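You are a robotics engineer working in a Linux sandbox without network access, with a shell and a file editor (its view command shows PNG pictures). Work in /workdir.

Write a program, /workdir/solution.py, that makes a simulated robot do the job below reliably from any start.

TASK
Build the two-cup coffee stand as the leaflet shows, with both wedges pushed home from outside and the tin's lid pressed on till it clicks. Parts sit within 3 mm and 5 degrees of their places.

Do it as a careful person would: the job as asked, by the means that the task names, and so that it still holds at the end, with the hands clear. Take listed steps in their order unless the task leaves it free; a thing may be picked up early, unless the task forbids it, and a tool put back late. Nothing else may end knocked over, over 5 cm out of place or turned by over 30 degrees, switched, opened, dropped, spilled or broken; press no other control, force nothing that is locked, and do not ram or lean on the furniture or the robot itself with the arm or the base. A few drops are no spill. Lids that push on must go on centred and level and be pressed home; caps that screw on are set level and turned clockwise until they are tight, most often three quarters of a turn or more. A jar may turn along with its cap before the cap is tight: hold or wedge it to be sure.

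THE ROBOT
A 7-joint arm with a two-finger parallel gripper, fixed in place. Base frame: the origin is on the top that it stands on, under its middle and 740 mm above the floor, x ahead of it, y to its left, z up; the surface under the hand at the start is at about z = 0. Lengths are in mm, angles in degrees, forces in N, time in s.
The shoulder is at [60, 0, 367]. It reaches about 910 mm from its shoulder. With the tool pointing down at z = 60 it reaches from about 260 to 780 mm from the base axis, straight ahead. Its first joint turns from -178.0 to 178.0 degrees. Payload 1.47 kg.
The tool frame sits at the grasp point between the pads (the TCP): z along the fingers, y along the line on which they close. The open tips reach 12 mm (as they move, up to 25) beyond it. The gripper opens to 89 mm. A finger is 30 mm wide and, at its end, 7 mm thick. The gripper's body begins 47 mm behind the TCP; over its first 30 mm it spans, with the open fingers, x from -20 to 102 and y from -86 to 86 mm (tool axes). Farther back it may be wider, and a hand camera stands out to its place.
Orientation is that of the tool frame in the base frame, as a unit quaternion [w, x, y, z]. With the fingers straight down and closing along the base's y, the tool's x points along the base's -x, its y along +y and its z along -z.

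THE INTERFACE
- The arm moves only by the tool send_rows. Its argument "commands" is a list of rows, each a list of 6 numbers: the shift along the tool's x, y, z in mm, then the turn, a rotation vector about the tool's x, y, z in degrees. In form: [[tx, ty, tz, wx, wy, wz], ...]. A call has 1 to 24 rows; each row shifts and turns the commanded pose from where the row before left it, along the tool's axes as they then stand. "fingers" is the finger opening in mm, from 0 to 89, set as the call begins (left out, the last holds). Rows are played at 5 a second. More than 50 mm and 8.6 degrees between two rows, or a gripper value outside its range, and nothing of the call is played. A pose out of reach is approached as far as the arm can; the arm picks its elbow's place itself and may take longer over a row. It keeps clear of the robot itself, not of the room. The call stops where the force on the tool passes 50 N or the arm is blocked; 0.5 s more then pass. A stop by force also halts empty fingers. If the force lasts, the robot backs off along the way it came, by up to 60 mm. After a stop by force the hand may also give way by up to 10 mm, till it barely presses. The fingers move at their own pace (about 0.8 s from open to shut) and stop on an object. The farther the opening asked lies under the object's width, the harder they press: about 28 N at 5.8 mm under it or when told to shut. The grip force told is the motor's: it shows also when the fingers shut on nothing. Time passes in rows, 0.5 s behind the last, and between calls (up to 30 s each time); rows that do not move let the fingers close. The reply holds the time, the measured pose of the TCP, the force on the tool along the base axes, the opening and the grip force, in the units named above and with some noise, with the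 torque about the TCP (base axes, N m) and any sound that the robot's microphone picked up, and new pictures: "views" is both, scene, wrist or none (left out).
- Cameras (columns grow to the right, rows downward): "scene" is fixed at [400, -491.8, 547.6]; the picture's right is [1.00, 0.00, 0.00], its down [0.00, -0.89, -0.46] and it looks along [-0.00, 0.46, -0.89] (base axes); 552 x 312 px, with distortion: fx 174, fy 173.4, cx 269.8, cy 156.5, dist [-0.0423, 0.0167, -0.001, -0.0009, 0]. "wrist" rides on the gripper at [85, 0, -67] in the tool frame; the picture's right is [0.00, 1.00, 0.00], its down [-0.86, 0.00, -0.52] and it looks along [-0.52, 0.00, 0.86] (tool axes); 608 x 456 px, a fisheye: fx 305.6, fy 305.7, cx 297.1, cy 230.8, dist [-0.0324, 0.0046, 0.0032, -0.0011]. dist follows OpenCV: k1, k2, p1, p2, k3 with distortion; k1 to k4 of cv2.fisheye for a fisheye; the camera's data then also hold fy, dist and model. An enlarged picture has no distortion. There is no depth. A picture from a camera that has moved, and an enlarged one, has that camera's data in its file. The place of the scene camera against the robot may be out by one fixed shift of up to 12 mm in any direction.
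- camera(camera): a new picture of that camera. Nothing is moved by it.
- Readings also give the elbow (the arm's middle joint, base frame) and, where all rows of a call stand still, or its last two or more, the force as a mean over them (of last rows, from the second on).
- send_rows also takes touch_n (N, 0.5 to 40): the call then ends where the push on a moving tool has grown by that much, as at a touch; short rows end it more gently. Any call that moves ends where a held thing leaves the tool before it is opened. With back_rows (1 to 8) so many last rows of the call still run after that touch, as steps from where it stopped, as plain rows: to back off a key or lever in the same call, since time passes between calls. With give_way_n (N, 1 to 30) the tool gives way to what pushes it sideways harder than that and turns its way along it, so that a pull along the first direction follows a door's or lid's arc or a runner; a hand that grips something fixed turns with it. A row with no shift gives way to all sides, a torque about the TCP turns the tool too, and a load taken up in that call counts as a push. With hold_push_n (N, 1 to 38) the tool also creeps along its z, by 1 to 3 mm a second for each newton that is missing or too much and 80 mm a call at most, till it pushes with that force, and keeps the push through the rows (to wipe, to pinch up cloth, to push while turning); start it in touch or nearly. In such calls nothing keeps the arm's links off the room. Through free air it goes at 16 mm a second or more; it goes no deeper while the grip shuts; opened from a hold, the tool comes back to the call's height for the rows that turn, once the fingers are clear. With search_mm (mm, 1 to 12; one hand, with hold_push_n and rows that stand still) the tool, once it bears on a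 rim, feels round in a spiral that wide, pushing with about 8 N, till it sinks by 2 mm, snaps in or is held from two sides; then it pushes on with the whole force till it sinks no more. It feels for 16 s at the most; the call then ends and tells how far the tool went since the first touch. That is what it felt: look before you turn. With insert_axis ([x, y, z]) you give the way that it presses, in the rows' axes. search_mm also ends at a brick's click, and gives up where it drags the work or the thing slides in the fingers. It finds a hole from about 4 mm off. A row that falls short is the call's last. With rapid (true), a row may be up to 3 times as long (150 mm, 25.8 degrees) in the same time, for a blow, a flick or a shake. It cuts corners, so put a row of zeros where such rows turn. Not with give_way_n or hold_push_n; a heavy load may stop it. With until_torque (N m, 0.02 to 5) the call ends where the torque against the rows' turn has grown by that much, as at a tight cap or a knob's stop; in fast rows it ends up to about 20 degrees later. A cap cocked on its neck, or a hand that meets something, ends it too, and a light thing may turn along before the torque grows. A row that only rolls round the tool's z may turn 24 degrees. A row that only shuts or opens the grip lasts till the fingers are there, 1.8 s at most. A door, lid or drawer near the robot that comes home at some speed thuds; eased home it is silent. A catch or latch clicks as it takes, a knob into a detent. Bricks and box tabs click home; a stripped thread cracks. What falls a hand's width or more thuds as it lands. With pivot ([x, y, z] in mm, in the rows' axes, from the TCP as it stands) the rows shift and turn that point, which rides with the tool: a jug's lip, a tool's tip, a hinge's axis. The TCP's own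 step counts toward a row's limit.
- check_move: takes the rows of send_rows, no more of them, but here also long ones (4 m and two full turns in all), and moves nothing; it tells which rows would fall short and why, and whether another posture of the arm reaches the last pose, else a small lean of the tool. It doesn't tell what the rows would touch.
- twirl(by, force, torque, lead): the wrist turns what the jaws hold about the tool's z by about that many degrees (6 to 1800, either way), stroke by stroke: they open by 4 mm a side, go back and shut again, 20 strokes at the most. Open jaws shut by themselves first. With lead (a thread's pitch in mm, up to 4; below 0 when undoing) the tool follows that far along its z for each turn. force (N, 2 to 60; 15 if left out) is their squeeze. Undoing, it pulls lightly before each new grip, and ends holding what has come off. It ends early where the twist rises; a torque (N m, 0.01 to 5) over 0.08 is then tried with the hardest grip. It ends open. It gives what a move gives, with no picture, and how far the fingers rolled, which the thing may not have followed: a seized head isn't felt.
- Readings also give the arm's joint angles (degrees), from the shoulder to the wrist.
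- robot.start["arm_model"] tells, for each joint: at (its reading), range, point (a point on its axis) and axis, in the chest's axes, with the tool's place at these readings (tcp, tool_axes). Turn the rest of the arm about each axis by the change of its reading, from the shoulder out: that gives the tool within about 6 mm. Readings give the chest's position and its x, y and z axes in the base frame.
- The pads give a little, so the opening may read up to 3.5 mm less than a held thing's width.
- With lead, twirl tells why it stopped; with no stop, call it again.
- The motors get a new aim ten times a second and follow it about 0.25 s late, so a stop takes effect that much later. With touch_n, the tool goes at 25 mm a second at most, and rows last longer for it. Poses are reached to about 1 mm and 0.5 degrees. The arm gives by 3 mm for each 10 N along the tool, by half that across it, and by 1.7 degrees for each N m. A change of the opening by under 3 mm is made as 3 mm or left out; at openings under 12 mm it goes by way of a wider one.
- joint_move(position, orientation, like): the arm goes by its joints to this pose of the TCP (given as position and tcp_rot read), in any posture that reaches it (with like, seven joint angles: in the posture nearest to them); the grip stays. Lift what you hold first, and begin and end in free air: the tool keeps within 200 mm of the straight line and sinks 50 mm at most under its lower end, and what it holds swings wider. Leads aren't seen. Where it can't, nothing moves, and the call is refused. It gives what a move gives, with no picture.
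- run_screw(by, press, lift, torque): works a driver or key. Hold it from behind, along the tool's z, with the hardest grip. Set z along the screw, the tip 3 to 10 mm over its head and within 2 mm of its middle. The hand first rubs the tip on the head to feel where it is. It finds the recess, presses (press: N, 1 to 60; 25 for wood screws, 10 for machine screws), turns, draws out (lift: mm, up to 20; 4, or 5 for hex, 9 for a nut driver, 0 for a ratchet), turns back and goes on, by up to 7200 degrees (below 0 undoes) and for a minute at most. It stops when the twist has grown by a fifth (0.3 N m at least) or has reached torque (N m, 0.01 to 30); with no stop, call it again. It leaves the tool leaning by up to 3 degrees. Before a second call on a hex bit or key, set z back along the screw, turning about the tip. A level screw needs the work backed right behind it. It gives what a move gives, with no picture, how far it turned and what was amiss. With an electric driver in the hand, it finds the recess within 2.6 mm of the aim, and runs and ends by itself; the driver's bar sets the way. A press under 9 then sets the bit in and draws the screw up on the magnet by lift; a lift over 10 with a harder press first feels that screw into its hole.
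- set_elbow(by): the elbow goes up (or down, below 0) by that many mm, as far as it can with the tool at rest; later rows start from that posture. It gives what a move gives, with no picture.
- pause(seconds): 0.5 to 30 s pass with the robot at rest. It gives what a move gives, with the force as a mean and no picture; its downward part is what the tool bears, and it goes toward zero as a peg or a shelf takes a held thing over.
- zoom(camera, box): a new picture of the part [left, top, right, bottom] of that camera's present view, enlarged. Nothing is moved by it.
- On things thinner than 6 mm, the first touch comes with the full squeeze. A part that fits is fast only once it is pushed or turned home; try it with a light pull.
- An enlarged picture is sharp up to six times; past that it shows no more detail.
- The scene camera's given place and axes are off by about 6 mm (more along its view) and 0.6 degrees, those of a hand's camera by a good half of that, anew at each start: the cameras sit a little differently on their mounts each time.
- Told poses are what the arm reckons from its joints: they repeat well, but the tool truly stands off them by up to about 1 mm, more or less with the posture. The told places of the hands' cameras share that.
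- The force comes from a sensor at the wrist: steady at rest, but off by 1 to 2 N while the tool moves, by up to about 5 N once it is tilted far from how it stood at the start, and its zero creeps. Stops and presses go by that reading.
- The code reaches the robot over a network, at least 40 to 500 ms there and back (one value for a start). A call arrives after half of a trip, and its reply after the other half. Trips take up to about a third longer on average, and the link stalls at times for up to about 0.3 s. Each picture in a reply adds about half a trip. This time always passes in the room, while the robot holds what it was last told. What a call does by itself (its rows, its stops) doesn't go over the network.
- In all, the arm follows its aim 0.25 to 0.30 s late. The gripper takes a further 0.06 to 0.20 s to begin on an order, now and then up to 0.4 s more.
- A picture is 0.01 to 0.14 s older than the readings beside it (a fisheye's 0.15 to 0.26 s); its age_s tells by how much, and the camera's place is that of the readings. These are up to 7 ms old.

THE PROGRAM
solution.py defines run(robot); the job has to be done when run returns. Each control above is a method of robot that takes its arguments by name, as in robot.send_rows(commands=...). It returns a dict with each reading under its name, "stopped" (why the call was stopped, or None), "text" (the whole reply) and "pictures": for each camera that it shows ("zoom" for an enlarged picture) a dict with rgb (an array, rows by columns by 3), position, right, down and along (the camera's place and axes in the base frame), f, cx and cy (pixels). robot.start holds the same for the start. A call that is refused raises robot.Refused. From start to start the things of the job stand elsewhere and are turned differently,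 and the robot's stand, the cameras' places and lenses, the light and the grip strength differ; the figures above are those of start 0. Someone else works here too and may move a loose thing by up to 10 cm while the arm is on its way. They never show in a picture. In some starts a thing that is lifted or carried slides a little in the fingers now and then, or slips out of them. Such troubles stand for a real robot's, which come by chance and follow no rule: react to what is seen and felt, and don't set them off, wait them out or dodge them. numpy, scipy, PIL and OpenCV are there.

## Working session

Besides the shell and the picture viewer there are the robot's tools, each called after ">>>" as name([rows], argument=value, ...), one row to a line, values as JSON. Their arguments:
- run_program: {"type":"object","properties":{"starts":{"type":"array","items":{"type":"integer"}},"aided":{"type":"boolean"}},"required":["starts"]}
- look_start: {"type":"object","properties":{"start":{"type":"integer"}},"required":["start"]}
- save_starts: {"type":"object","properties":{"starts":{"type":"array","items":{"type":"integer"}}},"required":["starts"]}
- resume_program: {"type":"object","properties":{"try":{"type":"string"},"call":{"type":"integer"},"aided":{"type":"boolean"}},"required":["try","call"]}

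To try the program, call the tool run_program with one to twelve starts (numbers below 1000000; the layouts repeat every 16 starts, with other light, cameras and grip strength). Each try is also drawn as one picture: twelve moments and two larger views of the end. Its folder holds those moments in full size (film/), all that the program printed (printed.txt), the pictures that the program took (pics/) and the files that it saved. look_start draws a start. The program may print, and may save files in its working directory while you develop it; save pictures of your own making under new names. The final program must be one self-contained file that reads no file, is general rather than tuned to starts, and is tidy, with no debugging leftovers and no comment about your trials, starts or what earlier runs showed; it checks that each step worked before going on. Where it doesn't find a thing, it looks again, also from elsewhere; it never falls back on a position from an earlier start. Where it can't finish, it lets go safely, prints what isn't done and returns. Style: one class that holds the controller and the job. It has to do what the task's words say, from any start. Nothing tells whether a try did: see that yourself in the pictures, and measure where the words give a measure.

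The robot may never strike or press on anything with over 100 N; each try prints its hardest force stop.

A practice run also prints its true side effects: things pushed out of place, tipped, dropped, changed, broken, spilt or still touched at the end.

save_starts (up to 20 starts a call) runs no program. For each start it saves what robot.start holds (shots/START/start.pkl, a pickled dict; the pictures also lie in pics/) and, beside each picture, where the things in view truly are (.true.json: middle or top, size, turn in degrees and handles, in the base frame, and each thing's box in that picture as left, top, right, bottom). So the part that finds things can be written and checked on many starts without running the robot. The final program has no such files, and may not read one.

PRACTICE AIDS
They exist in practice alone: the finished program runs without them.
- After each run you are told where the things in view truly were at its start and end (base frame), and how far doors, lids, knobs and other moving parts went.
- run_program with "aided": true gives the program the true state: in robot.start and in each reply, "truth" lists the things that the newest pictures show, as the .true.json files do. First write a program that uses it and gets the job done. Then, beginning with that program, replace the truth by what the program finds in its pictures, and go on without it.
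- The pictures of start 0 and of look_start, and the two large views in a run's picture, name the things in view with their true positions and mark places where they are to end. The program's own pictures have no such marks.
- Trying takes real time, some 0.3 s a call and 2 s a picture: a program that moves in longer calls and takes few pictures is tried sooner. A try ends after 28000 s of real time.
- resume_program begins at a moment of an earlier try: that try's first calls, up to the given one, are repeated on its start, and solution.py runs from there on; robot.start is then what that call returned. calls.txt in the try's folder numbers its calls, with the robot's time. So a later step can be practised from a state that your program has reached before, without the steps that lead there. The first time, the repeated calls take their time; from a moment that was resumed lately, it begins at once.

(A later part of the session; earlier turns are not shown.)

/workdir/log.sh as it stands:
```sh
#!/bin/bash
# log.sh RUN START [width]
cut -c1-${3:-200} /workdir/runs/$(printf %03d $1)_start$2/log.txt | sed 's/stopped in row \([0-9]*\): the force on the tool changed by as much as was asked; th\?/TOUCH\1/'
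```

View /workdir/tmp/a.png

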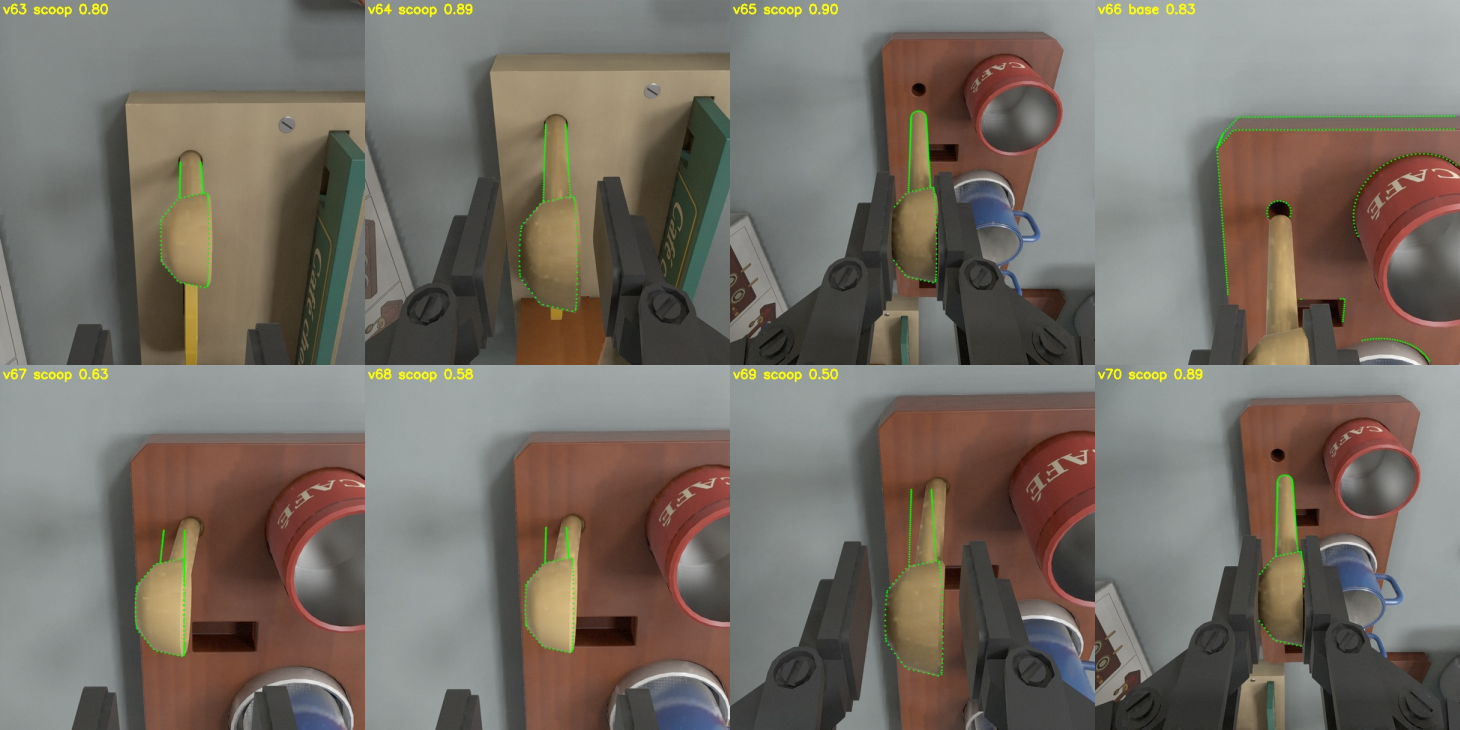

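```bash
cd /workdir && ./log.sh 35 21 250 | sed -n '/== 6 scoop/,$p' | head -50; ls runs/035_start21/f*.jpg | tail -20; cat sheet.py
```

```text
== 6 scoop: call 308 t 484.7 cpu 46
 grip scoop #0 lean 0 yaw 90 spin 0 room 24.7
 v68 scoop ok 0.82 at [445.   83.3   5.   -0.6  -0.   -0. ] d [ 0.2 -0.2  0.  -0.  -0.  -0.4] TRUE[-0.1 -0.3 -0.3] y1 t0/0
 v69 scoop ok 0.88 at [444.9  83.1   5.   -0.7  -0.   -0. ] d [-0.1 -0.2  0.  -0.  -0.  -0.1] TRUE[ 0.  -0.1 -0.3] y1 t0/0
   #322 t508.3 joint {} p[411.0, -200.6, 364.3] F[0.0, -1.3, 0.3] w0.0/20.9 q[-29, -14, -1, 125, 0, 69, 61] the held thing left the tool; the commanded pose is now the measured one {'heard': 'thud'}
TROUBLE 322 508.3 the scoop slipped out of the fingers | t: 508.3 position: [411.0, -200.6, 364.3] tcp_rot: [0.005, -0.702, 0.712, 0.002] force: [0.0, -1.3, 0.3] moment: [0.11, 0.01, 0.02] gripper_width: 0.0 finger_force: 20.9 joint angles: [-29.0, -
Trying again, since the scoop slipped out of the fingers.
FIND AGAIN scoop [444.89  83.13   5.    -0.7   -0.    -0.  ] near [ 411.13 -200.3   334.3 ]
 make_out v[71, 72] scoop at [ 469. -262.    6.] ways [115, 115, 115, 115, 115, 115, 115] -> True 0.89 [ 432.3 -218.7    4.8   96.7  -89.4   30.9]  TRUE[-1.2  0.  -0.5] y31 t89/89 cpu 12
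FOUND [ 432.26 -218.68    4.84   96.68  -89.39   30.95]
 grip scoop #26 lean 0 yaw 128 spin None room 25.0
 v73 scoop ok 0.90 at [ 432.3 -218.9    4.8   96.6  -89.4   30.9] d [-0.   0.1  0.2 -0.1 -0.  -0. ] TRUE[-1.2  0.3 -0.5] y31 t89/89
 v74 scoop ok 0.81 at [ 432.4 -218.9    4.8   96.6  -89.4   30.9] d [-0.  -0.   0.1  0.   0.   0. ] TRUE[-1.3  0.3 -0.5] y31 t89/89
 spot [  87.05 -378.17    5.15  126.62  -89.39   30.95] 0.3
 v75 held scoop 0.75 0.88 at [  87.2 -378.2   90.8  136.4  -89.    21. ] d [ 0.4 -0.4 -0.  -0.   0.2 -0.6] TRUE[-1.   1.1 -0.8] y22 t89/89
   #348 t563.6 send_ {'touch_n': 3} p[137.8, -399.7, 27.0] F[0.3, -0.5, -0.1] w9.5/27.9 q[-75, 30, -3, 140, 5, 11, -60] TOUCH6 
FIND AGAIN scoop [  87.03 -378.82    5.15  126.62  -89.39   30.95] near [ 139.98 -400.65    8.77]
 make_out v[77, 78] scoop at [ 142. -398.    6.] ways [115, 115, 115, 115, 115, 115, 115] -> True 0.89 [  86.4 -378.9    4.5  122.   -89.2   35.6]  TRUE[-1.4  0.6 -0.2] y36 t89/89 cpu 13
FOUND [  86.44 -378.85    4.51  122.04  -89.24   35.57]
TROUBLE 360 580.8 the hand has no room to take the scoop | t: 580.8 position: [126.8, -425.3, 285.6] tcp_rot: [0.0, -0.511, 0.859, 0.001] force: [0.5, -0.4, -0.2] moment: [0.04, 0.07, -0.01] gripper_width: 88.5 finger_force: 0.2 joint angles: [-73.4,
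Trying again, since the hand has no room to take the scoop.
FIND AGAIN scoop [  86.44 -378.85    4.51  122.04  -89.24   35.57] near [ 126.77 -425.25  255.6 ]
 make_out v[79, 80] scoop at [ 139. -401.    8.] ways [1] -> True 0.90 [  86.  -378.6    4.4  134.4  -89.    23. ]  TRUE[-0.8  0.7 -0.5] y24 t89/89 cpu 0
FOUND [  86.   -378.62    4.42  134.38  -88.96   22.96]
TROUBLE 365 602.4 the hand has no room to take the scoop | t: 602.4 position: [123.8, -428.5, 285.5] tcp_rot: [0.0, -0.509, 0.861, 0.001] force: [0.7, -0.6, -0.4] moment: [0.08, 0.11, -0.01] gripper_width: 88.5 finger_force: 0.1 joint angles: [-80.1,
Trying again, since the hand has no room to take the scoop.
FIND AGAIN scoop [  86.   -378.62    4.42  134.38  -88.96   22.96] near [ 123.77 -428.45  255.5 ]
 make_out v[81, 82] scoop at [ 139. -401.    8.] ways [1] -> True 0.90 [  86.5 -378.7    4.3  140.8  -88.7   16.5]  TRUE[-1.3  0.7 -0.6] y17 t89/89 cpu 0
FOUND [  86.49 -378.7     4.33  140.85  -88.75   16.54]
TROUBLE 370 611.4 the hand has no room to take the scoop | t: 611.4 position: [121.9, -428.4, 285.3] tcp_rot: [0.001, -0.51, 0.86, 0.001] force: [0.4, -0.6, -0.5] moment: [0.06, 0.05, -0.01] gripper_width: 88.5 finger_force: 0.0 joint angles: [-74.3,
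Trying again, since the hand has no room to take the scoop.
FIND AGAIN scoop [  86.49 -378.7     4.33  140.85  -88.75   16.54] near [ 121.92 -428.32  255.3 ]
 make_out v[83, 84] scoop at [ 139. -401.    9.] ways [1] -> True 0.90 [  86.5 -378.9    4.3  140.4  -88.6   17. ]  TRUE[-1.3  0.9 -0.7] y18 t89/89 cpu 0
FOUND [  86.49 -378.89    4.27  140.4   -88.64   16.98]
TROUBLE 375 620.3 the hand has no room to take the scoop | t: 620.3 position: [122.7, -429.1, 285.2] tcp_rot: [0.002, -0.508, 0.861, 0.0] force: [0.6, -0.6, -0.3] moment: [0.07, 0.09, -0.01] gripper_width: 88.5 finger_force: 0.1 joint angles: [-82.5,
Trying again, since the hand has no room to take the scoop.
FIND AGAIN scoop [  86.49 -378.89    4.27  140.4   -88.64   16.98] near [ 122.8  -429.04  255.2 ]
 make_out v[85, 86] scoop at [ 139. -401.    9.] ways [1] -> True 0.90 [  86.6 -378.6    4.3  141.8  -88.7   15.4]  TRUE[-1.3  0.7 -0.7] y16 t89/89 cpu 0
FOUND [  86.57 -378.58    4.32  141.84  -88.67   15.44]
Traceback (most recent call last):
  File "solution.py", line 1780, in run
    try: d.build()
         ~~~~~~~^^
  File "solution.py", line 1769, in build
    else: self.install(kind, place)
          ~~~~~~~~~~~~^^^^^^^^^^^^^
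  File "solution.py", line 1568, in install
    self.persist(part, self.advance)
    ~~~~~~~~~~~~^^^^^^^^^^^^^^^^^^^^
  File "solution.py", line 1504, in persist
runs/035_start21/f065tin.jpg
runs/035_start21/f066base.jpg
runs/035_start21/f067tin.jpg
runs/035_start21/f068scoop.jpg
runs/035_start21/f069scoop.jpg
runs/035_start21/f071scoop.jpg
runs/035_start21/f072scoop.jpg
runs/035_start21/f073scoop.jpg
runs/035_start21/f074scoop.jpg
runs/035_start21/f075scoop.jpg
runs/035_start21/f077scoop.jpg
runs/035_start21/f078scoop.jpg
runs/035_start21/f079scoop.jpg
runs/035_start21/f080scoop.jpg
runs/035_start21/f081scoop.jpg
runs/035_start21/f082scoop.jpg
runs/035_start21/f083scoop.jpg
runs/035_start21/f084scoop.jpg
runs/035_start21/f085scoop.jpg
runs/035_start21/f086scoop.jpg
import sys,glob,cv2
from tools import montage
r,st=sys.argv[1].split(':'); d=f'runs/{int(r):03d}_start{st}'; fs=[]
for a in sys.argv[2].split(','):
    if a[0].isdigit():
        lo,hi=(a.split('-')+[a])[:2]
        for n in range(int(lo),int(hi)+1): fs+=sorted(glob.glob(f'{d}/f{n:03d}*.jpg'))
    else: fs+=sorted(glob.glob(f'{d}/f*{a}.jpg'))
montage([cv2.imread(f)[...,::-1] for f in fs],int(sys.argv[3]) if len(sys.argv)>3 else 4,'tmp/a.png',float(sys.argv[4]) if len(sys.argv)>4 else 0.7)
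```

```bash
cd /workdir && python sheet.py 35:21 71-75,77-79 4 0.7
```

```text
(no output)
```

View /workdir/tmp/a.png

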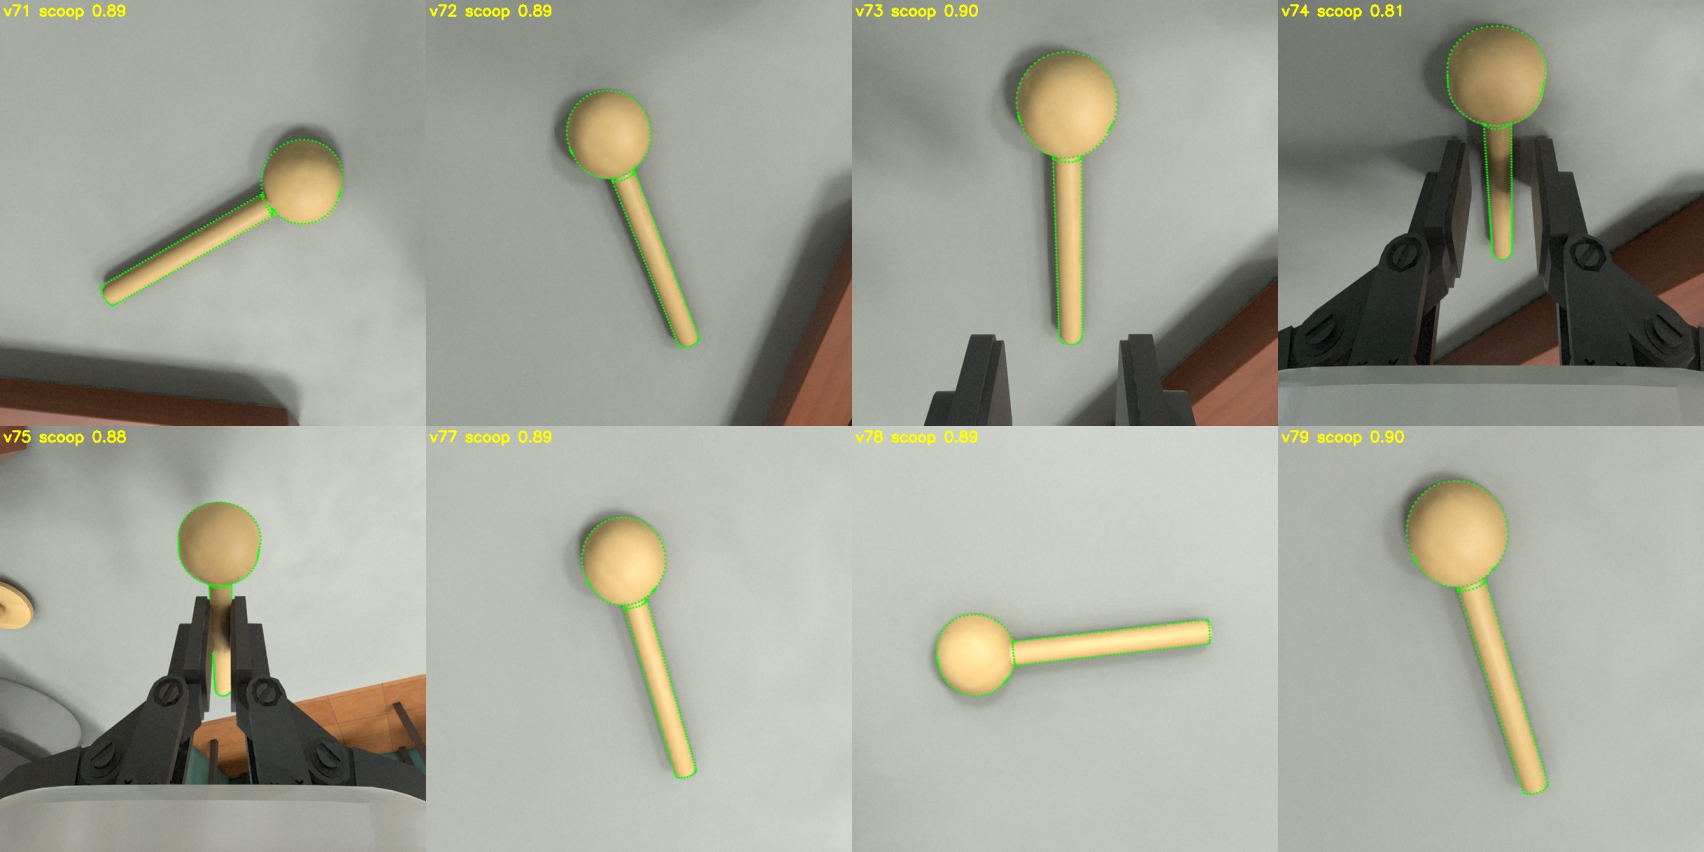

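```bash
cd /workdir && ./log.sh 35 28 230 | sed -n '/== 9 upright/,/== 11 board/p' | head -40; echo; ./log.sh 35 20 200 | sed -n '/== 0 dish/,/== 1 dish/p' | head -40;  ./log.sh 35 20 200 | sed -n '/== 8 upright/,/== 10 rail/p' | grep -v "TOUCH[2-4] $" | head -50
```

```text
== 9 upright: call 375 t 537.4 cpu 49
 grip upright #0 lean 0 yaw 180 spin 0 room 25.0
 v79 upright ok 0.81 at [440.4 194.   22.5  -0.    0.   -0. ] d [ 0.1 -0.5  0.  -0.   0.   0.1] TRUE[-0.4  1.   0. ] y0 t0/0
 v80 upright ok 0.82 at [440.  194.2  22.5   0.2   0.    0. ] d [-0.4  0.2 -0.   0.  -0.   0.2] TRUE[0.  0.8 0. ] y0 t0/0
 v81 held upright 0.70 0.80 at [ 183.6 -239.3   87.8   -0.4    0.     0.3] d [-0.7  1.  -0.2  0.   0.1  0.1] TRUE[ 1.3 -0.3  0.7] y-1 t0/0
 v82 base ok 0.99 at [ 313.8 -249.8   27.8   -0.2    0.     0. ] d [-1.  -0.2  0.  -0.   0.  -0. ]
  before press [-0.11 -0.08 -1.78 -0.07  0.24 -0.18]
   #403 t582.9 send_ {'touch_n': 10} p[329.9, -114.9, 222.3] F[-0.9, -0.4, 0.4] w18.0/21.6 q[-21, -26, -2, 160, -2, 46, -21] TOUCH6 
  after press [ 0.89 -0.88 -2.08 -0.07  0.24 -0.18]
 v83 upright ok 0.92 at [ 335.7 -114.9   27.3   -0.5    0.6    0. ] d [-0.7 -0.1 -0.5  0.   0.6 -0.3] TRUE[ 0.3 -0.  -0.8] y0 t0/1
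  SEATED upright [-0.7 -0.1 -0.5  0.   0.6 -0.3] nominal [-0.66 -0.07 -0.48] []
== 10 rail: call 409 t 589.8 cpu 50
 grip rail #0 lean 0 yaw -90 spin 0 room 11.7
 v84 rail ok 0.96 at [374.8  94.9  12.   -0.2   0.   -0. ] d [-0.1  0.2  0.  -0.  -0.  -0. ] TRUE[ 0.2  0.1 -0. ] y0 t0/0
 v85 rail ok 0.96 at [374.4  94.9  12.   -0.3   0.   -0. ] d [-0.4  0.  -0.  -0.  -0.  -0. ] TRUE[ 0.6  0.1 -0. ] y0 t0/0
 v86 held rail 0.91 0.91 at [ 352.  -214.9  233.8   -0.4   -0.1    0.3] d [-0.   0.1 -0.1  0.   0.1  0. ] TRUE[1.  0.  0.2] y0 t0/0
   #430 t623.6 send_ {'touch_n': 4} p[352.1, -185.8, 187.5] F[-0.4, 0.2, 0.7] w8.1/21.9 q[-32, -9, -1, 153, 0, 36, -122] TOUCH16 
  before press [ 0.09 -0.54 -1.64  0.03  0.01  0.16]
   #431 t625.2 send_ {'touch_n': 10} p[352.7, -186.1, 187.7] F[-0.5, 0.0, 0.5] w8.1/21.8 q[-31, -9, -1, 153, 0, 36, -122] TOUCH5 
  after press [ 0.83 -0.84 -1.44  0.03 -0.15  0.16]
 v87 rail ok 0.79 at [ 352.2 -214.4  141.2   -0.4    0.1    1. ] d [ 0.2  0.5 -0.1  1.   0.1 -0.2] TRUE[ 0.7 -0.2 -1.2] y0 t0/1
  SEATED rail [ 0.2  0.5 -0.1  1.   0.1 -0.2] nominal [ 0.24  0.51 -0.07] []
== 11 board: call 437 t 632.2 cpu 51

== 0 dish: call 75 t 127.9 cpu 35
 grip dish #78 lean 0 yaw 89 spin 0 room 12.8
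 v30 dish ok 0.92 at [ 291.8 -509.3    0.    -0.8    0.     0. ] d [-0.1 -0.3  0.   0.   0.  -0. ] TRUE[0.2 0.3 0.5] y t0/0
 v31 dish ok 0.74 at [ 291.4 -509.5    0.    -0.8    0.     0. ] d [-0.3 -0.1  0.   0.   0.  -0. ] TRUE[0.6 0.5 0.5] y t0/0
   #86 t146.3 send_ {} p[291.8, -508.7, 108.6] F[0.1, 0.1, -0.1] w53.1/1.7 q[-64, 35, -2, 107, 1, 38, 24] stopped in row 4: the held thing left the tool; the commanded pose is now t {'heard': 'thud'}
TROUBLE 87 147.5 the dish slipped out of the fingers | t: 147.5 position: [291.8, -508.9, 93.8] tcp_rot: [-0.001, -0.704, 0.71, 0.001] force: [0.3, -0.1, -0.2] moment: [0.01, 0.04, 0.0] gripper_width:
Trying again, since the dish slipped out of the fingers.
FIND AGAIN dish [ 291.45 -509.46    0.     -0.81    0.      0.  ] near [ 291.72 -508.9    63.8 ]
 make_out v[32, 33] dish at [ 291. -509.    8.] ways [1] -> True 0.85 [ 287.3 -507.9    0.3   -0.9    0.1    0.2]  TRUE[-0.3 -0.1  0.2] y t0/0 cpu 0
FOUND [ 287.31 -507.85    0.32   -0.92    0.14    0.22]
 grip dish #65 lean 0 yaw 74 spin 30 room 11.5
 v34 dish ok 0.93 at [ 286.7 -508.2    0.3   -0.8    0.1    0.2] d [-0.6 -0.4 -0.  -0.   0.   0.1] TRUE[0.3 0.3 0.2] y t0/0
 v35 dish ok 0.83 at [ 286.5 -508.3    0.3   -0.8    0.1    0.2] d [-0.1 -0.1  0.   0.  -0.  -0. ] TRUE[0.4 0.4 0.2] y t0/0
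 v36 held dish 0.83 0.83 at [ 296.9 -169.8   72.5   30.    -0.1    0.1] d [ 0.3  0.  -0.1  0.   0.   0.1] TRUE[0.1 0.8 0. ] y t0/0
 v37 base ok 0.79 at [ 314.7 -250.9   27.8   -0.     0.    -0. ] d [-0.4 -0.6 -0.  -0.   0.   0. ]
   #115 t192.4 send_ {'touch_n': 4} p[297.3, -171.2, 48.2] F[0.2, 0.0, -0.3] w68.0/27.1 q[-35, 16, 0, 163, 0, 1, 40] TOUCH5 
  before press [ 0.25 -0.74 -0.11 -0.01 -0.1   0.08]
   #116 t193.7 send_ {'touch_n': 4} p[297.2, -171.0, 48.2] F[-1.7, 1.5, 7.4] w68.0/27.9 q[-35, 16, 0, 163, 0, 1, 40] TOUCH2 
  after press [ 0.26 -0.51 -0.11 -0.01 -0.1   0.08]
 v38 dish ok 0.98 at [ 297.  -171.4   24.5   30.    -0.     0.1] d [ 0.  -0.6  0.   0.1 -0.  -0. ] TRUE[-0.   0.4 -0. ] y t0/0
  SEATED dish [ 0.  -0.6  0.   0.1 -0.  -0. ] nominal [ 0.34 -0.55  0.04] []
== 1 dish: call 122 t 201.4 cpu 38
== 8 upright: call 410 t 648.3 cpu 51
 grip upright #0 lean 0 yaw 180 spin 0 room 24.5
 v88 upright ok 0.87 at [441.1 129.3  22.5   0.1  -0.   -0. ] d [ 0.1 -0.5 -0.  -0.   0.   0.2] TRUE[-1.1  0.7 -0. ] y0 t0/0
 v89 upright ok 0.86 at [440.7 129.9  22.5   0.3   0.   -0. ] d [-0.4  0.6 -0.  -0.   0.   0.1] TRUE[-0.7  0.1  0. ] y0 t0/0
 v90 held upright 0.71 0.71 at [ 223.1 -320.8   87.9   -0.3    0.2   -0. ] d [-0.2  0.1 -0.1 -0.   0.1  0.2] TRUE[-0.4  0.8 -0.4] y-1 t0/0
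 v91 base ok 0.95 at [ 315.7 -250.    27.8   -0.     0.     0. ] d [ 0.6  0.5 -0.   0.  -0.   0. ]
TROUBLE 489 758.8 the upright does not go in | t: 758.8 position: [330.3, -316.1, 244.5] tcp_rot: [-0.001, 1.0, -0.003, 0.003] force: [0.1, 0.0, 0.5] moment: [0.07, 0.07, 0.0] gripper_width: 17.9 fing
Trying again, since the upright does not go in.
 v92 held upright 0.29 0.66 at [ 214.3 -320.3   82.3    0.1    2.3    0.1] d [-1.8  6.3  0.1  0.1 -0.   2.3] TRUE[1.  0.4 1.3] y0 t3/2
 v93 base ok 0.94 at [ 315.8 -250.1   27.8    0.     0.     0. ] d [ 0.  -0.1 -0.   0.  -0.   0. ]
  before press [ 0.68  0.72 -1.82 -0.04 -0.    0.1 ]
   #508 t789.6 send_ {'touch_n': 10} p[330.7, -315.5, 227.3] F[-0.2, -0.1, -0.1] w17.9/28.2 q[-49, -3, -1, 139, 3, 43, -52] TOUCH6 
  after press [ 0.98  0.22 -2.4  -0.04 -0.12  0.21]
 v94 upright ok 0.80 at [ 337.2 -314.3   27.5   -0.5    0.5    0.2] d [-0.6  0.8 -0.3  0.2  0.5 -0.5] TRUE[-1.  -0.3 -1. ] y0 t0/1
  SEATED upright [-0.6  0.8 -0.3  0.2  0.5 -0.5] nominal [-0.65  0.76 -0.29] []
== 9 upright: call 514 t 797.5 cpu 54
 grip upright #0 lean 0 yaw 180 spin 0 room 25.0
 v95 upright ok 0.82 at [440.8 194.7  22.5   0.2  -0.   -0. ] d [-0.3 -0.1 -0.  -0.   0.   0.2] TRUE[-0.8  0.3  0. ] y0 t0/0
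 v96 upright ok 0.84 at [440.3 194.7  22.5   0.4  -0.   -0. ] d [-0.5  0.  -0.   0.   0.   0.2] TRUE[-0.3  0.3  0. ] y0 t0/0
 v97 held upright 0.52 0.68 at [ 181.2 -240.1   87.3   -0.2    0.3    0.1] d [-1.8  1.5 -0.2  0.1  0.1  0.1] TRUE[1.4 0.2 1.2] y0 t0/0
 v98 base ok 0.95 at [ 315.5 -250.6   27.8    0.     0.     0. ] d [-0.2 -0.5  0.  -0.   0.  -0. ]
  before press [ 0.44 -0.13 -1.36 -0.01  0.03 -0.14]
   #551 t857.7 send_ {'touch_n': 10} p[332.3, -115.4, 222.5] F[0.1, -0.3, 0.5] w17.9/28.1 q[-21, -26, -2, 160, -1, 45, -22] TOUCH6 
  after press [ 1.15 -0.12 -2.17  0.11  0.14 -0.02]
 v99 upright ok 0.75 at [ 337.7 -115.3   27.4   -0.1    0.3   -0. ] d [ 0.2  0.2 -0.4 -0.   0.3 -0.2] TRUE[-1.2  0.3 -0.9] y0 t0/0
  SEATED upright [ 0.2  0.2 -0.4 -0.   0.3 -0.2] nominal [ 0.16  0.24 -0.36] []
== 10 rail: call 557 t 865.7 cpu 55
```

```bash
cd /workdir && ./log.sh 35 28 330 | sed -n '/== 11 board/,/== 12/p' | head -40; echo; ./log.sh 35 20 200 | sed -n '/== 8 upright/,/TROUBLE/p' | head -30;  ./log.sh 35 20 200 | sed -n '/== 11 board/,/== 12/p;/== 15 collar/,/== 17/p' | grep -v "TOUCH[2-4] $" | head -80
```

```text
== 11 board: call 437 t 632.2 cpu 51
 grip board #2 lean 25 yaw 162 spin None room 25.0
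 v88 board ok 0.91 at [220.  122.7  -0.  -18.4  -0.   -0. ] d [ 0.6  0.2 -0.  -0.  -0.  -0.1] TRUE[-1.   0.3  0. ] y0 t0/0
 v89 board ok 0.78 at [220.3 122.2  -0.  -18.3  -0.    0. ] d [ 0.4 -0.4 -0.   0.   0.   0. ] TRUE[-1.3  0.8  0. ] y0 t0/0
   #448 t649.6 send_ {} p[209.0, 126.1, 36.0] F[0.2, -0.6, -0.7] w36.8/21.9 q[20, 17, 10, 163, 43, 24, 6] stopped in row 4: the force on the tool passed its limit at 50 N (the readi {'stops so far': '1, the hardest at 50 N'}
   #449 t650.7 send_ {} p[209.3, 125.8, 36.1] F[0.7, -1.0, -2.7] w36.8/21.6 q[20, 17, 9, 163, 42, 24, 6] stopped in row 2: the force on the tool passed its limit at 58 N (the readi {'stops so far': '2, the hardest at 58 N'}
TROUBLE 449 650.7 a move ended early: stopped in row 4: the force on the tool passed its limit at 50 N (the readings are from after the stop); the commanded pose is now the measured one | t: 650.7 position: [209.3, 125.8, 36.1] tcp_rot: [-0.034, 0.962, -0.155, -0.221] force: [0.7, -1.0, -2.7] moment: [0.12, 0.02, -0.06] gripper_
Trying again, since a move ended early: stopped in row 4: the force on the tool passed its limit at 50 N (the readings are from after the stop); the commanded pose is now the measured one.
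   #450 t653.6 send_ {'touch_n': 15} p[208.8, 125.7, 85.4] F[-0.2, -0.4, -3.4] w36.8/21.7 q[21, 1, 6, 167, 32, 35, 15]  {'stops so far': '2, the hardest at 58 N'}
 spot [240.   160.     0.   -18.34   0.     0.  ] 0.1
   #451 t657.0 send_ {'touch_n': 10} p[227.8, 164.3, 40.5] F[-0.3, -0.4, -3.3] w36.8/22.0 q[23, 18, 11, 158, 40, 26, 13]  {'stops so far': '2, the hardest at 58 N'}
   #452 t658.1 send_ {'touch_n': 4} p[227.8, 164.2, 37.9] F[-0.2, -0.3, -3.3] w36.8/22.0 q[23, 18, 11, 158, 40, 26, 13]  {'stops so far': '2, the hardest at 58 N'}
   #453 t659.5 send_ {'touch_n': 3} p[228.4, 163.7, 36.2] F[-0.2, -0.3, -3.3] w36.8/22.1 q[23, 19, 11, 158, 40, 25, 12] TOUCH4 {'stops so far': '2, the hardest at 58 N'}
   #454 t660.9 send_ {'fingers': 48.0} p[228.3, 163.6, 36.1] F[-0.2, -0.4, -0.3] w47.6/0.0 q[23, 19, 11, 158, 40, 25, 12]  {'stops so far': '2, the hardest at 58 N'}
   #455 t662.4 send_ {} p[237.9, 160.7, 59.1] F[-0.3, -0.4, -0.2] w47.6/0.1 q[23, 13, 8, 158, 35, 31, 16]  {'stops so far': '2, the hardest at 58 N'}
   #456 t663.7 send_ {'fingers': 57.0} p[237.7, 160.7, 59.0] F[-0.3, -0.5, -0.2] w56.3/0.0 q[23, 13, 8, 158, 35, 31, 16]  {'stops so far': '2, the hardest at 58 N'}
   #457 t665.0 send_ {} p[260.6, 153.2, 109.0] F[-0.3, -0.4, -0.2] w56.3/0.2 q[22, 3, 4, 157, 26, 42, 22]  {'stops so far': '2, the hardest at 58 N'}
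 grip board #0 lean 0 yaw 162 spin 0 room 7.3
   #458 t666.3 send_ {'fingers': 62.0} p[260.6, 153.3, 108.8] F[-0.3, -0.3, -0.2] w61.5/0.1 q[22, 3, 4, 157, 26, 42, 22]  {'stops so far': '2, the hardest at 58 N'}
   #459 t668.1 send_ {} p[260.4, 153.5, 294.4] F[-0.3, -0.4, -0.4] w61.5/0.0 q[20, -26, 3, 147, 17, 80, 34]  {'stops so far': '2, the hardest at 58 N'}
   #460 t669.6 joint {} p[236.1, 175.3, 295.1] F[-0.3, -0.2, -0.3] w61.5/0.1 q[43, -45, 2, 159, 1, 66, 62]  {'stops so far': '2, the hardest at 58 N'}
   #461 t671.4 send_ {} p[235.5, 174.7, 111.3] F[-0.1, -0.4, 0.0] w61.5/0.0 q[42, -10, 4, 174, 3, 17, 61]  {'stops so far': '2, the hardest at 58 N'}
 v90 board ok 0.83 at [243.  158.5  -0.  -18.2  -0.   -0. ] d [ 3.5 -0.2 -0.  -0.  -0.   0.1] TRUE[-1.   0.5  0. ] y0 t0/0
   #464 t675.5 send_ {'touch_n': 4} p[228.5, 162.9, 51.0] F[-0.4, -0.1, -0.1] w61.5/0.1 q[44, 11, -1, 173, -4, -4, 65]  {'stops so far': '2, the hardest at 58 N'}
   #465 t677.4 send_ {'touch_n': 4} p[228.6, 163.2, 26.3] F[-0.1, -0.4, -0.1] w61.5/0.1 q[45, 20, -2, 171, -3, -11, 65]  {'stops so far': '2, the hardest at 58 N'}
 v91 board ok 0.93 at [242.5 158.4  -0.  -18.3   0.   -0. ] d [-0.5 -0.3  0.  -0.   0.  -0.1] TRUE[-0.5  0.6  0. ] y0 t0/0
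   #467 t679.7 send_ {'fingers': 0.0} p[228.1, 163.1, 26.3] F[0.3, 0.5, 0.2] w45.5/22.2 q[44, 20, -2, 171, -3, -11, 65]  {'stops so far': '2, the hardest at 58 N'}
   #468 t681.5 send_ {'touch_n': 20} p[228.3, 163.6, 51.2] F[-0.1, -0.3, -3.3] w45.5/21.3 q[43, 11, 0, 173, -3, -4, 65]  {'stops so far': '2, the hardest at 58 N'}
   #469 t683.0 send_ {} p[239.0, 173.8, 111.3] F[-0.2, -0.3, -3.2] w45.5/21.6 q[40, -10, 5, 173, 4, 17, 60]  {'stops so far': '2, the hardest at 58 N'}
   #470 t684.9 send_ {} p[238.7, 172.9, 292.4] F[-0.1, -0.3, -3.4] w45.5/21.1 q[39, -45, 4, 160, 4, 66, 59]  {'stops so far': '2, the hardest at 58 N'}
   #471 t687.8 joint {} p[296.4, -214.8, 302.6] F[-0.1, -0.3, -3.2] w45.5/21.3 q[-41, -28, -1, 148, -1, 61, -41]  {'stops so far': '2, the hardest at 58 N'}
 v92 held board 0.90 0.90 at [ 312.6 -214.6  276.3   -0.4    0.3   -0.1] d [ 1.1 -0.3 -0.  -0.1  0.1  0.2] TRUE[ 0.4 -0.4  0.7] y0 t0/0
   #473 t690.2 send_ {'touch_n': 4} p[295.8, -214.5, 271.3] F[-0.4, -0.4, -3.1] w45.5/22.0 q[-40, -26, -2, 151, -1, 55, -41]  {'stops so far': '2, the hardest at 58 N'}
   #474 t691.3 send_ {'touch_n': 6} p[295.8, -214.8, 266.4] F[-0.3, -0.4, -3.1] w45.5/21.9 q[-40, -26, -2, 152, -1, 54, -41]  {'stops so far': '2, the hardest at 58 N'}
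   #475 t692.3 send_ {'touch_n': 6} p[295.1, -214.1, 263.2] F[-0.1, -0.3, -3.1] w45.5/21.4 q[-40, -25, -2, 152, -1, 53, -41]  {'stops so far': '2, the hardest at 58 N'}
   #476 t693.4 send_ {'touch_n': 6} p[294.4, -214.9, 261.5] F[-0.2, -0.4, -3.0] w45.5/22.0 q[-40, -25, -2, 153, -1, 53, -41]  {'stops so far': '2, the hardest at 58 N'}
   #477 t694.5 send_ {'touch_n': 6} p[295.8, -214.9, 259.3] F[-0.1, -0.2, -3.0] w45.5/21.3 q[-40, -25, -2, 153, -1, 52, -41]  {'stops so far': '2, the hardest at 58 N'}
   #478 t698.2 send_ {'touch_n': 4} p[295.9, -214.7, 213.7] F[-0.3, -0.6, -1.9] w45.5/22.3 q[-40, -19, -3, 157, -1, 42, -41]  {'stops so far': '2, the hardest at 58 N'}
  before press [ 0.77 -0.04 -1.57 -0.05 -0.14 -0.05]
   #479 t699.7 send_ {'touch_n': 10} p[295.9, -215.0, 213.7] F[0.1, -0.1, -2.5] w45.5/21.7 q[-40, -19, -3, 156, -1, 42, -41] TOUCH4 {'stops so far': '2, the hardest at 58 N'}

== 8 upright: call 410 t 648.3 cpu 51
 grip upright #0 lean 0 yaw 180 spin 0 room 24.5
 v88 upright ok 0.87 at [441.1 129.3  22.5   0.1  -0.   -0. ] d [ 0.1 -0.5 -0.  -0.   0.   0.2] TRUE[-1.1  0.7 -0. ] y0 t0/0
 v89 upright ok 0.86 at [440.7 129.9  22.5   0.3   0.   -0. ] d [-0.4  0.6 -0.  -0.   0.   0.1] TRUE[-0.7  0.1  0. ] y0 t0/0
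 v90 held upright 0.71 0.71 at [ 223.1 -320.8   87.9   -0.3    0.2   -0. ] d [-0.2  0.1 -0.1 -0.   0.1  0.2] TRUE[-0.4  0.8 -0.4] y-1 t0/0
 v91 base ok 0.95 at [ 315.7 -250.    27.8   -0.     0.     0. ] d [ 0.6  0.5 -0.   0.  -0.   0. ]
   #438 t693.8 send_ {'touch_n': 4} p[330.4, -316.0, 245.7] F[0.0, 0.0, 0.3] w17.9/27.8 q[-50, -4, 0, 136, 0, 48, -50] TOUCH3 
   #441 t697.6 send_ {'touch_n': 4} p[329.1, -314.4, 245.7] F[0.0, 0.0, 0.3] w17.9/27.5 q[-50, -4, 0, 136, 0, 48, -50] TOUCH3 
   #444 t701.4 send_ {'touch_n': 4} p[329.9, -315.2, 245.5] F[0.0, -0.2, 0.0] w17.9/28.0 q[-50, -4, 0, 136, 0, 48, -50] TOUCH3 
   #447 t705.3 send_ {'touch_n': 4} p[329.0, -314.2, 245.5] F[0.0, -0.2, 0.2] w17.9/28.0 q[-50, -4, 0, 136, 0, 48, -50] TOUCH3 
   #450 t709.1 send_ {'touch_n': 4} p[329.2, -314.2, 245.4] F[0.0, -0.1, 0.3] w17.9/27.9 q[-49, -4, 0, 136, 0, 48, -50] TOUCH3 
   #453 t713.0 send_ {'touch_n': 4} p[328.8, -315.0, 245.5] F[0.2, -0.2, 0.2] w17.9/27.9 q[-49, -4, 0, 136, 0, 48, -50] TOUCH3 
   #456 t716.7 send_ {'touch_n': 4} p[329.0, -315.0, 245.4] F[0.1, -0.3, 0.3] w17.9/27.7 q[-49, -4, 0, 136, 0, 48, -50] TOUCH3 
   #459 t720.6 send_ {'touch_n': 4} p[329.6, -316.1, 245.2] F[-0.1, -0.1, 0.2] w17.9/27.6 q[-49, -4, -1, 136, 0, 48, -50] TOUCH3 
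   #462 t724.4 send_ {'touch_n': 4} p[330.6, -315.7, 245.0] F[0.1, -0.2, 0.1] w17.9/27.9 q[-49, -4, -1, 136, 0, 48, -50] TOUCH3 
   #465 t728.2 send_ {'touch_n': 4} p[331.0, -314.2, 245.0] F[0.0, -0.1, -0.1] w17.9/28.2 q[-49, -4, -1, 136, 0, 48, -49] TOUCH3 
   #468 t732.0 send_ {'touch_n': 4} p[330.2, -313.3, 244.8] F[-0.1, -0.7, 0.0] w17.9/27.4 q[-49, -4, -1, 136, 0, 48, -49] TOUCH3 
   #471 t735.9 send_ {'touch_n': 4} p[329.6, -313.9, 245.1] F[0.0, 0.0, 0.4] w17.9/27.6 q[-48, -4, -1, 136, 0, 48, -49] TOUCH3 
   #474 t739.6 send_ {'touch_n': 4} p[329.6, -313.8, 244.9] F[-0.1, -0.4, -0.1] w17.9/28.2 q[-48, -4, -1, 136, 0, 48, -49] TOUCH3 
   #477 t743.5 send_ {'touch_n': 4} p[328.6, -314.1, 244.8] F[0.2, -0.5, 0.1] w17.9/28.1 q[-48, -4, -1, 136, 0, 48, -50] TOUCH3 
   #480 t747.3 send_ {'touch_n': 4} p[328.0, -315.3, 244.7] F[0.1, -0.2, 0.3] w17.9/28.4 q[-48, -4, -1, 136, 0, 48, -50] TOUCH3 
   #483 t751.1 send_ {'touch_n': 4} p[328.4, -315.6, 244.9] F[0.0, -0.1, 0.0] w17.9/28.0 q[-48, -4, -2, 136, 0, 48, -50] TOUCH3 
   #486 t754.9 send_ {'touch_n': 4} p[329.5, -316.7, 244.7] F[0.0, -0.4, 0.0] w17.9/27.2 q[-48, -4, -2, 136, 0, 48, -50] TOUCH3 
   #489 t758.8 send_ {'touch_n': 4} p[330.3, -316.1, 244.5] F[0.1, 0.0, 0.5] w17.9/27.7 q[-48, -4, -2, 136, 0, 48, -50] TOUCH3 
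TROUBLE 489 758.8 the upright does not go in | t: 758.8 position: [330.3, -316.1, 244.5] tcp_rot: [-0.001, 1.0, -0.003, 0.003] force: [0.1, 0.0, 0.5] moment: [0.07, 0.07, 0.0] gripper_width: 17.9 fing
== 11 board: call 585 t 912.9 cpu 56
 grip board #2 lean 25 yaw -176 spin None room 25.0
 v104 board ok 0.81 at [242.   96.9  -0.    4.   -0.    0. ] d [ 0.4  0.2 -0.   0.  -0.   0.1] TRUE[-1.   0.1  0. ] y0 t0/0
 v105 board ok 0.66 at [242.4  96.8  -0.    3.9  -0.    0. ] d [ 0.4 -0.2 -0.   0.  -0.  -0. ] TRUE[-1.4  0.2  0. ] y0 t0/0
 spot [280.   100.     0.     3.92   0.     0.  ] 0.1
   #599 t938.0 send_ {'touch_n': 3} p[268.5, 99.6, 36.2] F[0.4, -0.3, -3.1] w36.8/27.9 q[18, 20, 3, 154, 12, 31, 5] TOUCH5 
 grip board #0 lean 0 yaw -176 spin 0 room 25.0
 v106 board ok 0.95 at [283.7 100.2  -0.    4.2  -0.    0. ] d [ 2.8 -0.6 -0.   0.  -0.   0.3] TRUE[-0.7  0.8  0. ] y0 t0/0
 v107 board ok 0.97 at [283.9 100.5  -0.    4.2  -0.    0. ] d [ 0.2  0.3 -0.   0.  -0.   0. ] TRUE[-0.9  0.5  0. ] y0 t0/0
   #614 t961.7 send_ {'touch_n': 20} p[267.7, 99.6, 49.0] F[-0.1, -0.5, -0.6] w25.6/2.4 q[26, 11, 0, 174, -1, -5, 22] stopped in row 4: the held thing left the tool; the commanded pose is now t 
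TROUBLE 614 961.7 the board slipped out of the fingers | t: 961.7 position: [267.7, 99.6, 49.0] tcp_rot: [0.0, 0.999, 0.038, -0.001] force: [-0.1, -0.5, -0.6] moment: [0.05, -0.01, 0.02] gripper_width
Trying again, since the board slipped out of the fingers.
FIND AGAIN board [283.87 100.51  -0.     4.2   -0.     0.  ] near [267.64  99.6   19.  ]
 make_out v[108, 109] board at [284. 101.   7.] ways [1] -> True 0.89 [284.7 101.   -0.2   4.4   0.1  -0.2]  TRUE[-0.7 -0.   0.2] y0 t0/0 cpu 1
FOUND [284.67 100.99  -0.18   4.41   0.05  -0.21]
 grip board #0 lean 0 yaw -176 spin 0 room 25.0
 v110 board ok 0.96 at [284.4 101.1  -0.2   4.4   0.1  -0.2] d [-0.3  0.1  0.   0.   0.  -0. ] TRUE[-0.4 -0.1  0.2] y0 t0/0
 v111 board ok 0.87 at [284.2 101.   -0.2   4.5   0.1  -0.2] d [-0.1 -0.  -0.  -0.  -0.   0.1] TRUE[-0.2 -0.   0.2] y-1 t0/0
 v112 held board 0.90 0.90 at [ 313.5 -215.5  276.3    0.1    0.2   -0.2] d [ 0.6 -0.2 -0.   0.   0.   0.1] TRUE[-0.5  0.5 -0.3] y0 t0/0
  before press [-0.03 -0.15 -1.53  0.12 -0.06 -0.07]
   #645 t1015.4 send_ {'touch_n': 10} p[296.4, -216.7, 212.6] F[0.5, -0.2, -2.5] w45.6/28.0 q[-40, -18, -3, 156, -1, 42, -42] TOUCH5
  after press [-0.28 -1.15 -1.4   0.12 -0.18 -0.07]
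 v113 board ok 0.81 at [ 313.3 -215.9  188.4    0.1   -0.3    0.3] d [ 0.3 -0.3 -0.9  0.3 -0.3  0.1] TRUE[-1.3  0.9 -0.4] y0 t0/0
  SEATED board [ 0.3 -0.3 -0.9  0.3 -0.3  0.1] nominal [ 0.29 -0.34 -0.9 ] []
== 12 wedge: call 651 t 1023.6 cpu 60
== 15 collar: call 777 t 1240.1 cpu 63
 grip collar #133 lean -22 yaw 79 spin None room 15.8
 v131 collar ok 1.00 at [ 311.9 -720.8    0.     3.8   -0.     0. ] d [-0.1 -0.1  0.   0.  -0.   0. ] TRUE[ 0.1 -0.2  0.5] y t0/0
 v132 collar ok 0.96 at [ 311.8 -721.     0.     3.8   -0.     0. ] d [-0.1 -0.2  0.   0.  -0.   0. ] TRUE[ 0.2 -0.   0.5] y t0/0
 spot [ 260.   -580.      0.      3.84    0.      0.  ] 0.1
 v133 held collar 0.98 0.98 at [ 265.4 -548.8   79.2    3.7    0.    -0. ] d [ 0.3 -0.3 -0.1  0.   0.   0.1] TRUE[ 0.6  0.8 -0.7] y t0/0
   #795 t1274.3 send_ {'touch_n': 3} p[261.8, -575.6, 27.8] F[0.0, -0.3, 0.6] w60.0/27.7 q[-60, 49, -12, 107, -29, 7, 63] TOUCH7 
 grip collar #104 lean 0 yaw 64 spin 120 room 25.0
 v134 collar ok 0.97 at [ 260.9 -580.8    0.     3.9   -0.     0. ] d [ 0.3 -0.   0.   0.  -0.   0. ] TRUE[0.1 0.8 0.5] y t0/0
 v135 collar ok 0.99 at [ 260.7 -581.     0.     3.9   -0.     0. ] d [-0.2 -0.2  0.   0.  -0.  -0. ] TRUE[0.3 1.  0.5] y t0/0
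   #812 t1303.1 send_ {} p[261.9, -580.9, 313.2] F[0.0, -0.5, 0.0] w0.0/15.6 q[-69, 29, -3, 79, 1, 71, 45] stopped in row 7: the held thing left the tool; the commanded pose is now t {'heard': 'thud'}
TROUBLE 812 1303.1 the collar slipped out of the fingers | t: 1303.1 position: [261.9, -580.9, 313.2] tcp_rot: [-0.002, -0.528, 0.849, 0.0] force: [0.0, -0.5, 0.0] moment: [0.08, -0.02, 0.02] gripper_
Trying again, since the collar slipped out of the fingers.
FIND AGAIN collar [ 260.69 -580.97    0.      3.86   -0.      0.  ] near [ 261.8  -580.96  283.2 ]
 make_out v[136, 137] collar at [ 261. -581.   11.] ways [1] -> False 0.50 [ 260.7 -581.     0.     3.9   -0.     0. ]  TRUE[ 1.3 94.   0.5] y t0/0 cpu 0
 make_out v[139, 140] collar at [ 267. -483.   10.] ways [1, 1, 63] -> True 0.97 [ 261.9 -487.1    0.2   -0.     0.1    0.1]  TRUE[0.  0.2 0.3] y t0/0 cpu 2
FOUND [ 261.94 -487.14    0.23   -0.03    0.08    0.12]
 grip collar #104 lean 0 yaw 60 spin 120 room 25.0
 v141 collar ok 0.98 at [ 261.6 -487.3    0.2   -0.     0.1    0.1] d [-0.3 -0.1 -0.  -0.   0.   0. ] TRUE[0.3 0.3 0.3] y t0/0
 v142 collar ok 0.99 at [ 261.2 -487.9    0.2   -0.     0.1    0.1] d [-0.5 -0.7  0.   0.  -0.  -0. ] TRUE[0.8 0.9 0.3] y t0/0
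 v143 held collar 0.98 0.98 at [ 296.9 -170.6  248.6  120.1   -0.     0.2] d [-0.2 -0.2 -0.2  0.   0.   0.1] TRUE[-0.9  0.6 -0.1] y t0/0
 v144 board ok 1.00 at [ 314.3 -215.4  188.4    0.    -0.3    0.3] d [ 2.  1. -0. -0. -0. -0.] TRUE[-1.3  0.5 -0.4] y0 t0/0
   #856 t1372.2 send_ {'touch_n': 4} p[298.7, -171.0, 223.4] F[-0.5, -0.6, 0.8] w58.4/27.5 q[-34, -26, -2, 160, -1, 46, -35] TOUCH8
  before press [-0.82 -0.16  3.95  0.06  0.03  0.14]
   #857 t1374.0 send_ {'touch_n': 10} p[298.7, -171.2, 223.3] F[-0.5, -0.1, 0.7] w58.4/27.6 q[-34, -26, -2, 160, -1, 46, -35] TOUCH5
  after press [-0.96 -0.01  3.85  0.06 -0.02  0.24]
 v145 collar ok 1.00 at [ 299.2 -171.4  190.6  120.    -0.1    0.1] d [-1.   0.1  0.1  0.5 -0.1 -0. ] TRUE[-1.2  0.4 -0.1] y t0/0
  SEATED collar [-1.   0.1  0.1  0.5 -0.1 -0. ] nominal [ 1.68 -0.81 -0.71] []
== 16 collar: call 863 t 1381.9 cpu 69
 grip collar #105 lean -12 yaw 62 spin None room 25.0
 v146 collar ok 0.98 at [ 214.2 -726.     0.     2.5   -0.     0. ] d [ 1.3 -0.4  0.   0.  -0.   0.1] TRUE[-0.2  1.   0.5] y t0/0
 v147 collar ok 1.00 at [ 214.3 -725.9    0.     2.5   -0.     0. ] d [ 0.   0.1  0.   0.  -0.   0. ] TRUE[-0.3  0.9  0.5] y t0/0
 spot [ 200.   -600.      0.      2.49    0.      0.  ] 0.1
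 v148 held collar 0.92 0.92 at [ 208.3 -584.6   83.5    2.5   -0.2    0.2] d [ 0.3 -0.3 -0.1  0.   0.   0.1] TRUE[-0.2  0.6  0. ] y t0/0
   #882 t1416.1 send_ {'touch_n': 3} p[201.9, -597.9, 28.2] F[-0.1, -0.6, 0.5] w59.5/27.5 q[-71, 50, -5, 98, -11, 23, 53] TOUCH7 
 grip collar #78 lean 0 yaw 47 spin 30 room 25.0
 v149 collar ok 0.98 at [ 200.4 -600.2    0.     2.5   -0.     0. ] d [-0.   0.1  0.   0.  -0.   0.1] TRUE[0.6 0.2 0.5] y t0/0
 v150 collar ok 0.98 at [ 200.4 -600.1    0.     2.5   -0.     0. ] d [-0.1  0.1  0.   0.  -0.   0. ] TRUE[0.6 0.1 0.5] y t0/0
 v151 held collar 0.93 0.93 at [ 297.5 -260.7  248.4   29.9   -0.1    0.1] d [ 0.4 -0.2 -0.1  0.   0.   0.2] TRUE[0.5 0.7 0.1] y t0/0
 v152 board ok 1.00 at [ 312.5 -216.1  188.4    0.    -0.3    0.3] d [-1.8 -0.7  0.  -0.  -0.  -0. ] TRUE[ 0.5  1.2 -0.4] y0 t0/0
   #909 t1457.1 send_ {'touch_n': 4} p[297.2, -261.6, 223.5] F[0.2, -0.7, 0.0] w58.9/27.7 q[-47, -13, -1, 150, 0, 44, 57] TOUCH7 
  before press [-0.22 -0.43  5.14 -0.15  0.29  0.02]
   #910 t1459.0 send_ {'touch_n': 10} p[296.9, -262.4, 223.2] F[-0.3, 0.0, 0.3] w58.9/27.8 q[-47, -13, -1, 150, 0, 43, 57] TOUCH5 
  after press [-0.64 -1.11  4.84 -0.24 -0.21 -0.26]
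 v153 collar ok 0.98 at [ 297.4 -261.5  190.3   30.1   -0.3    0. ] d [ 0.1 -0.5  0.2 -0.   0.1  0. ] TRUE[-0.4  0.5  0.2] y t0/0
  SEATED collar [ 0.1 -0.5  0.2 -0.   0.1  0. ] nominal [-0.14 -0.94 -0.98] []
== 17 sock: call 916 t 1466.6 cpu 71
```

```bash
cd /workdir && sed -n '436,452p' runs/035_start28/calls.txt | cut -c1-400; python sheet.py 35:28 88-91 4 0.7
```

```text
436 632.2 s send_rows
437 633.7 s send_rows
438 634.8 s send_rows
439 638.6 s joint_move
440 640.5 s send_rows
441 640.6 s zoom
442 641.2 s check_move
443 644.5 s send_rows
444 646.4 s send_rows
445 646.5 s zoom
446 648.3 s send_rows
447 649.6 s send_rows
448 650.7 s send_rows
449 653.6 s send_rows
450 657.0 s send_rows
451 658.1 s send_rows
452 659.5 s send_rows
```

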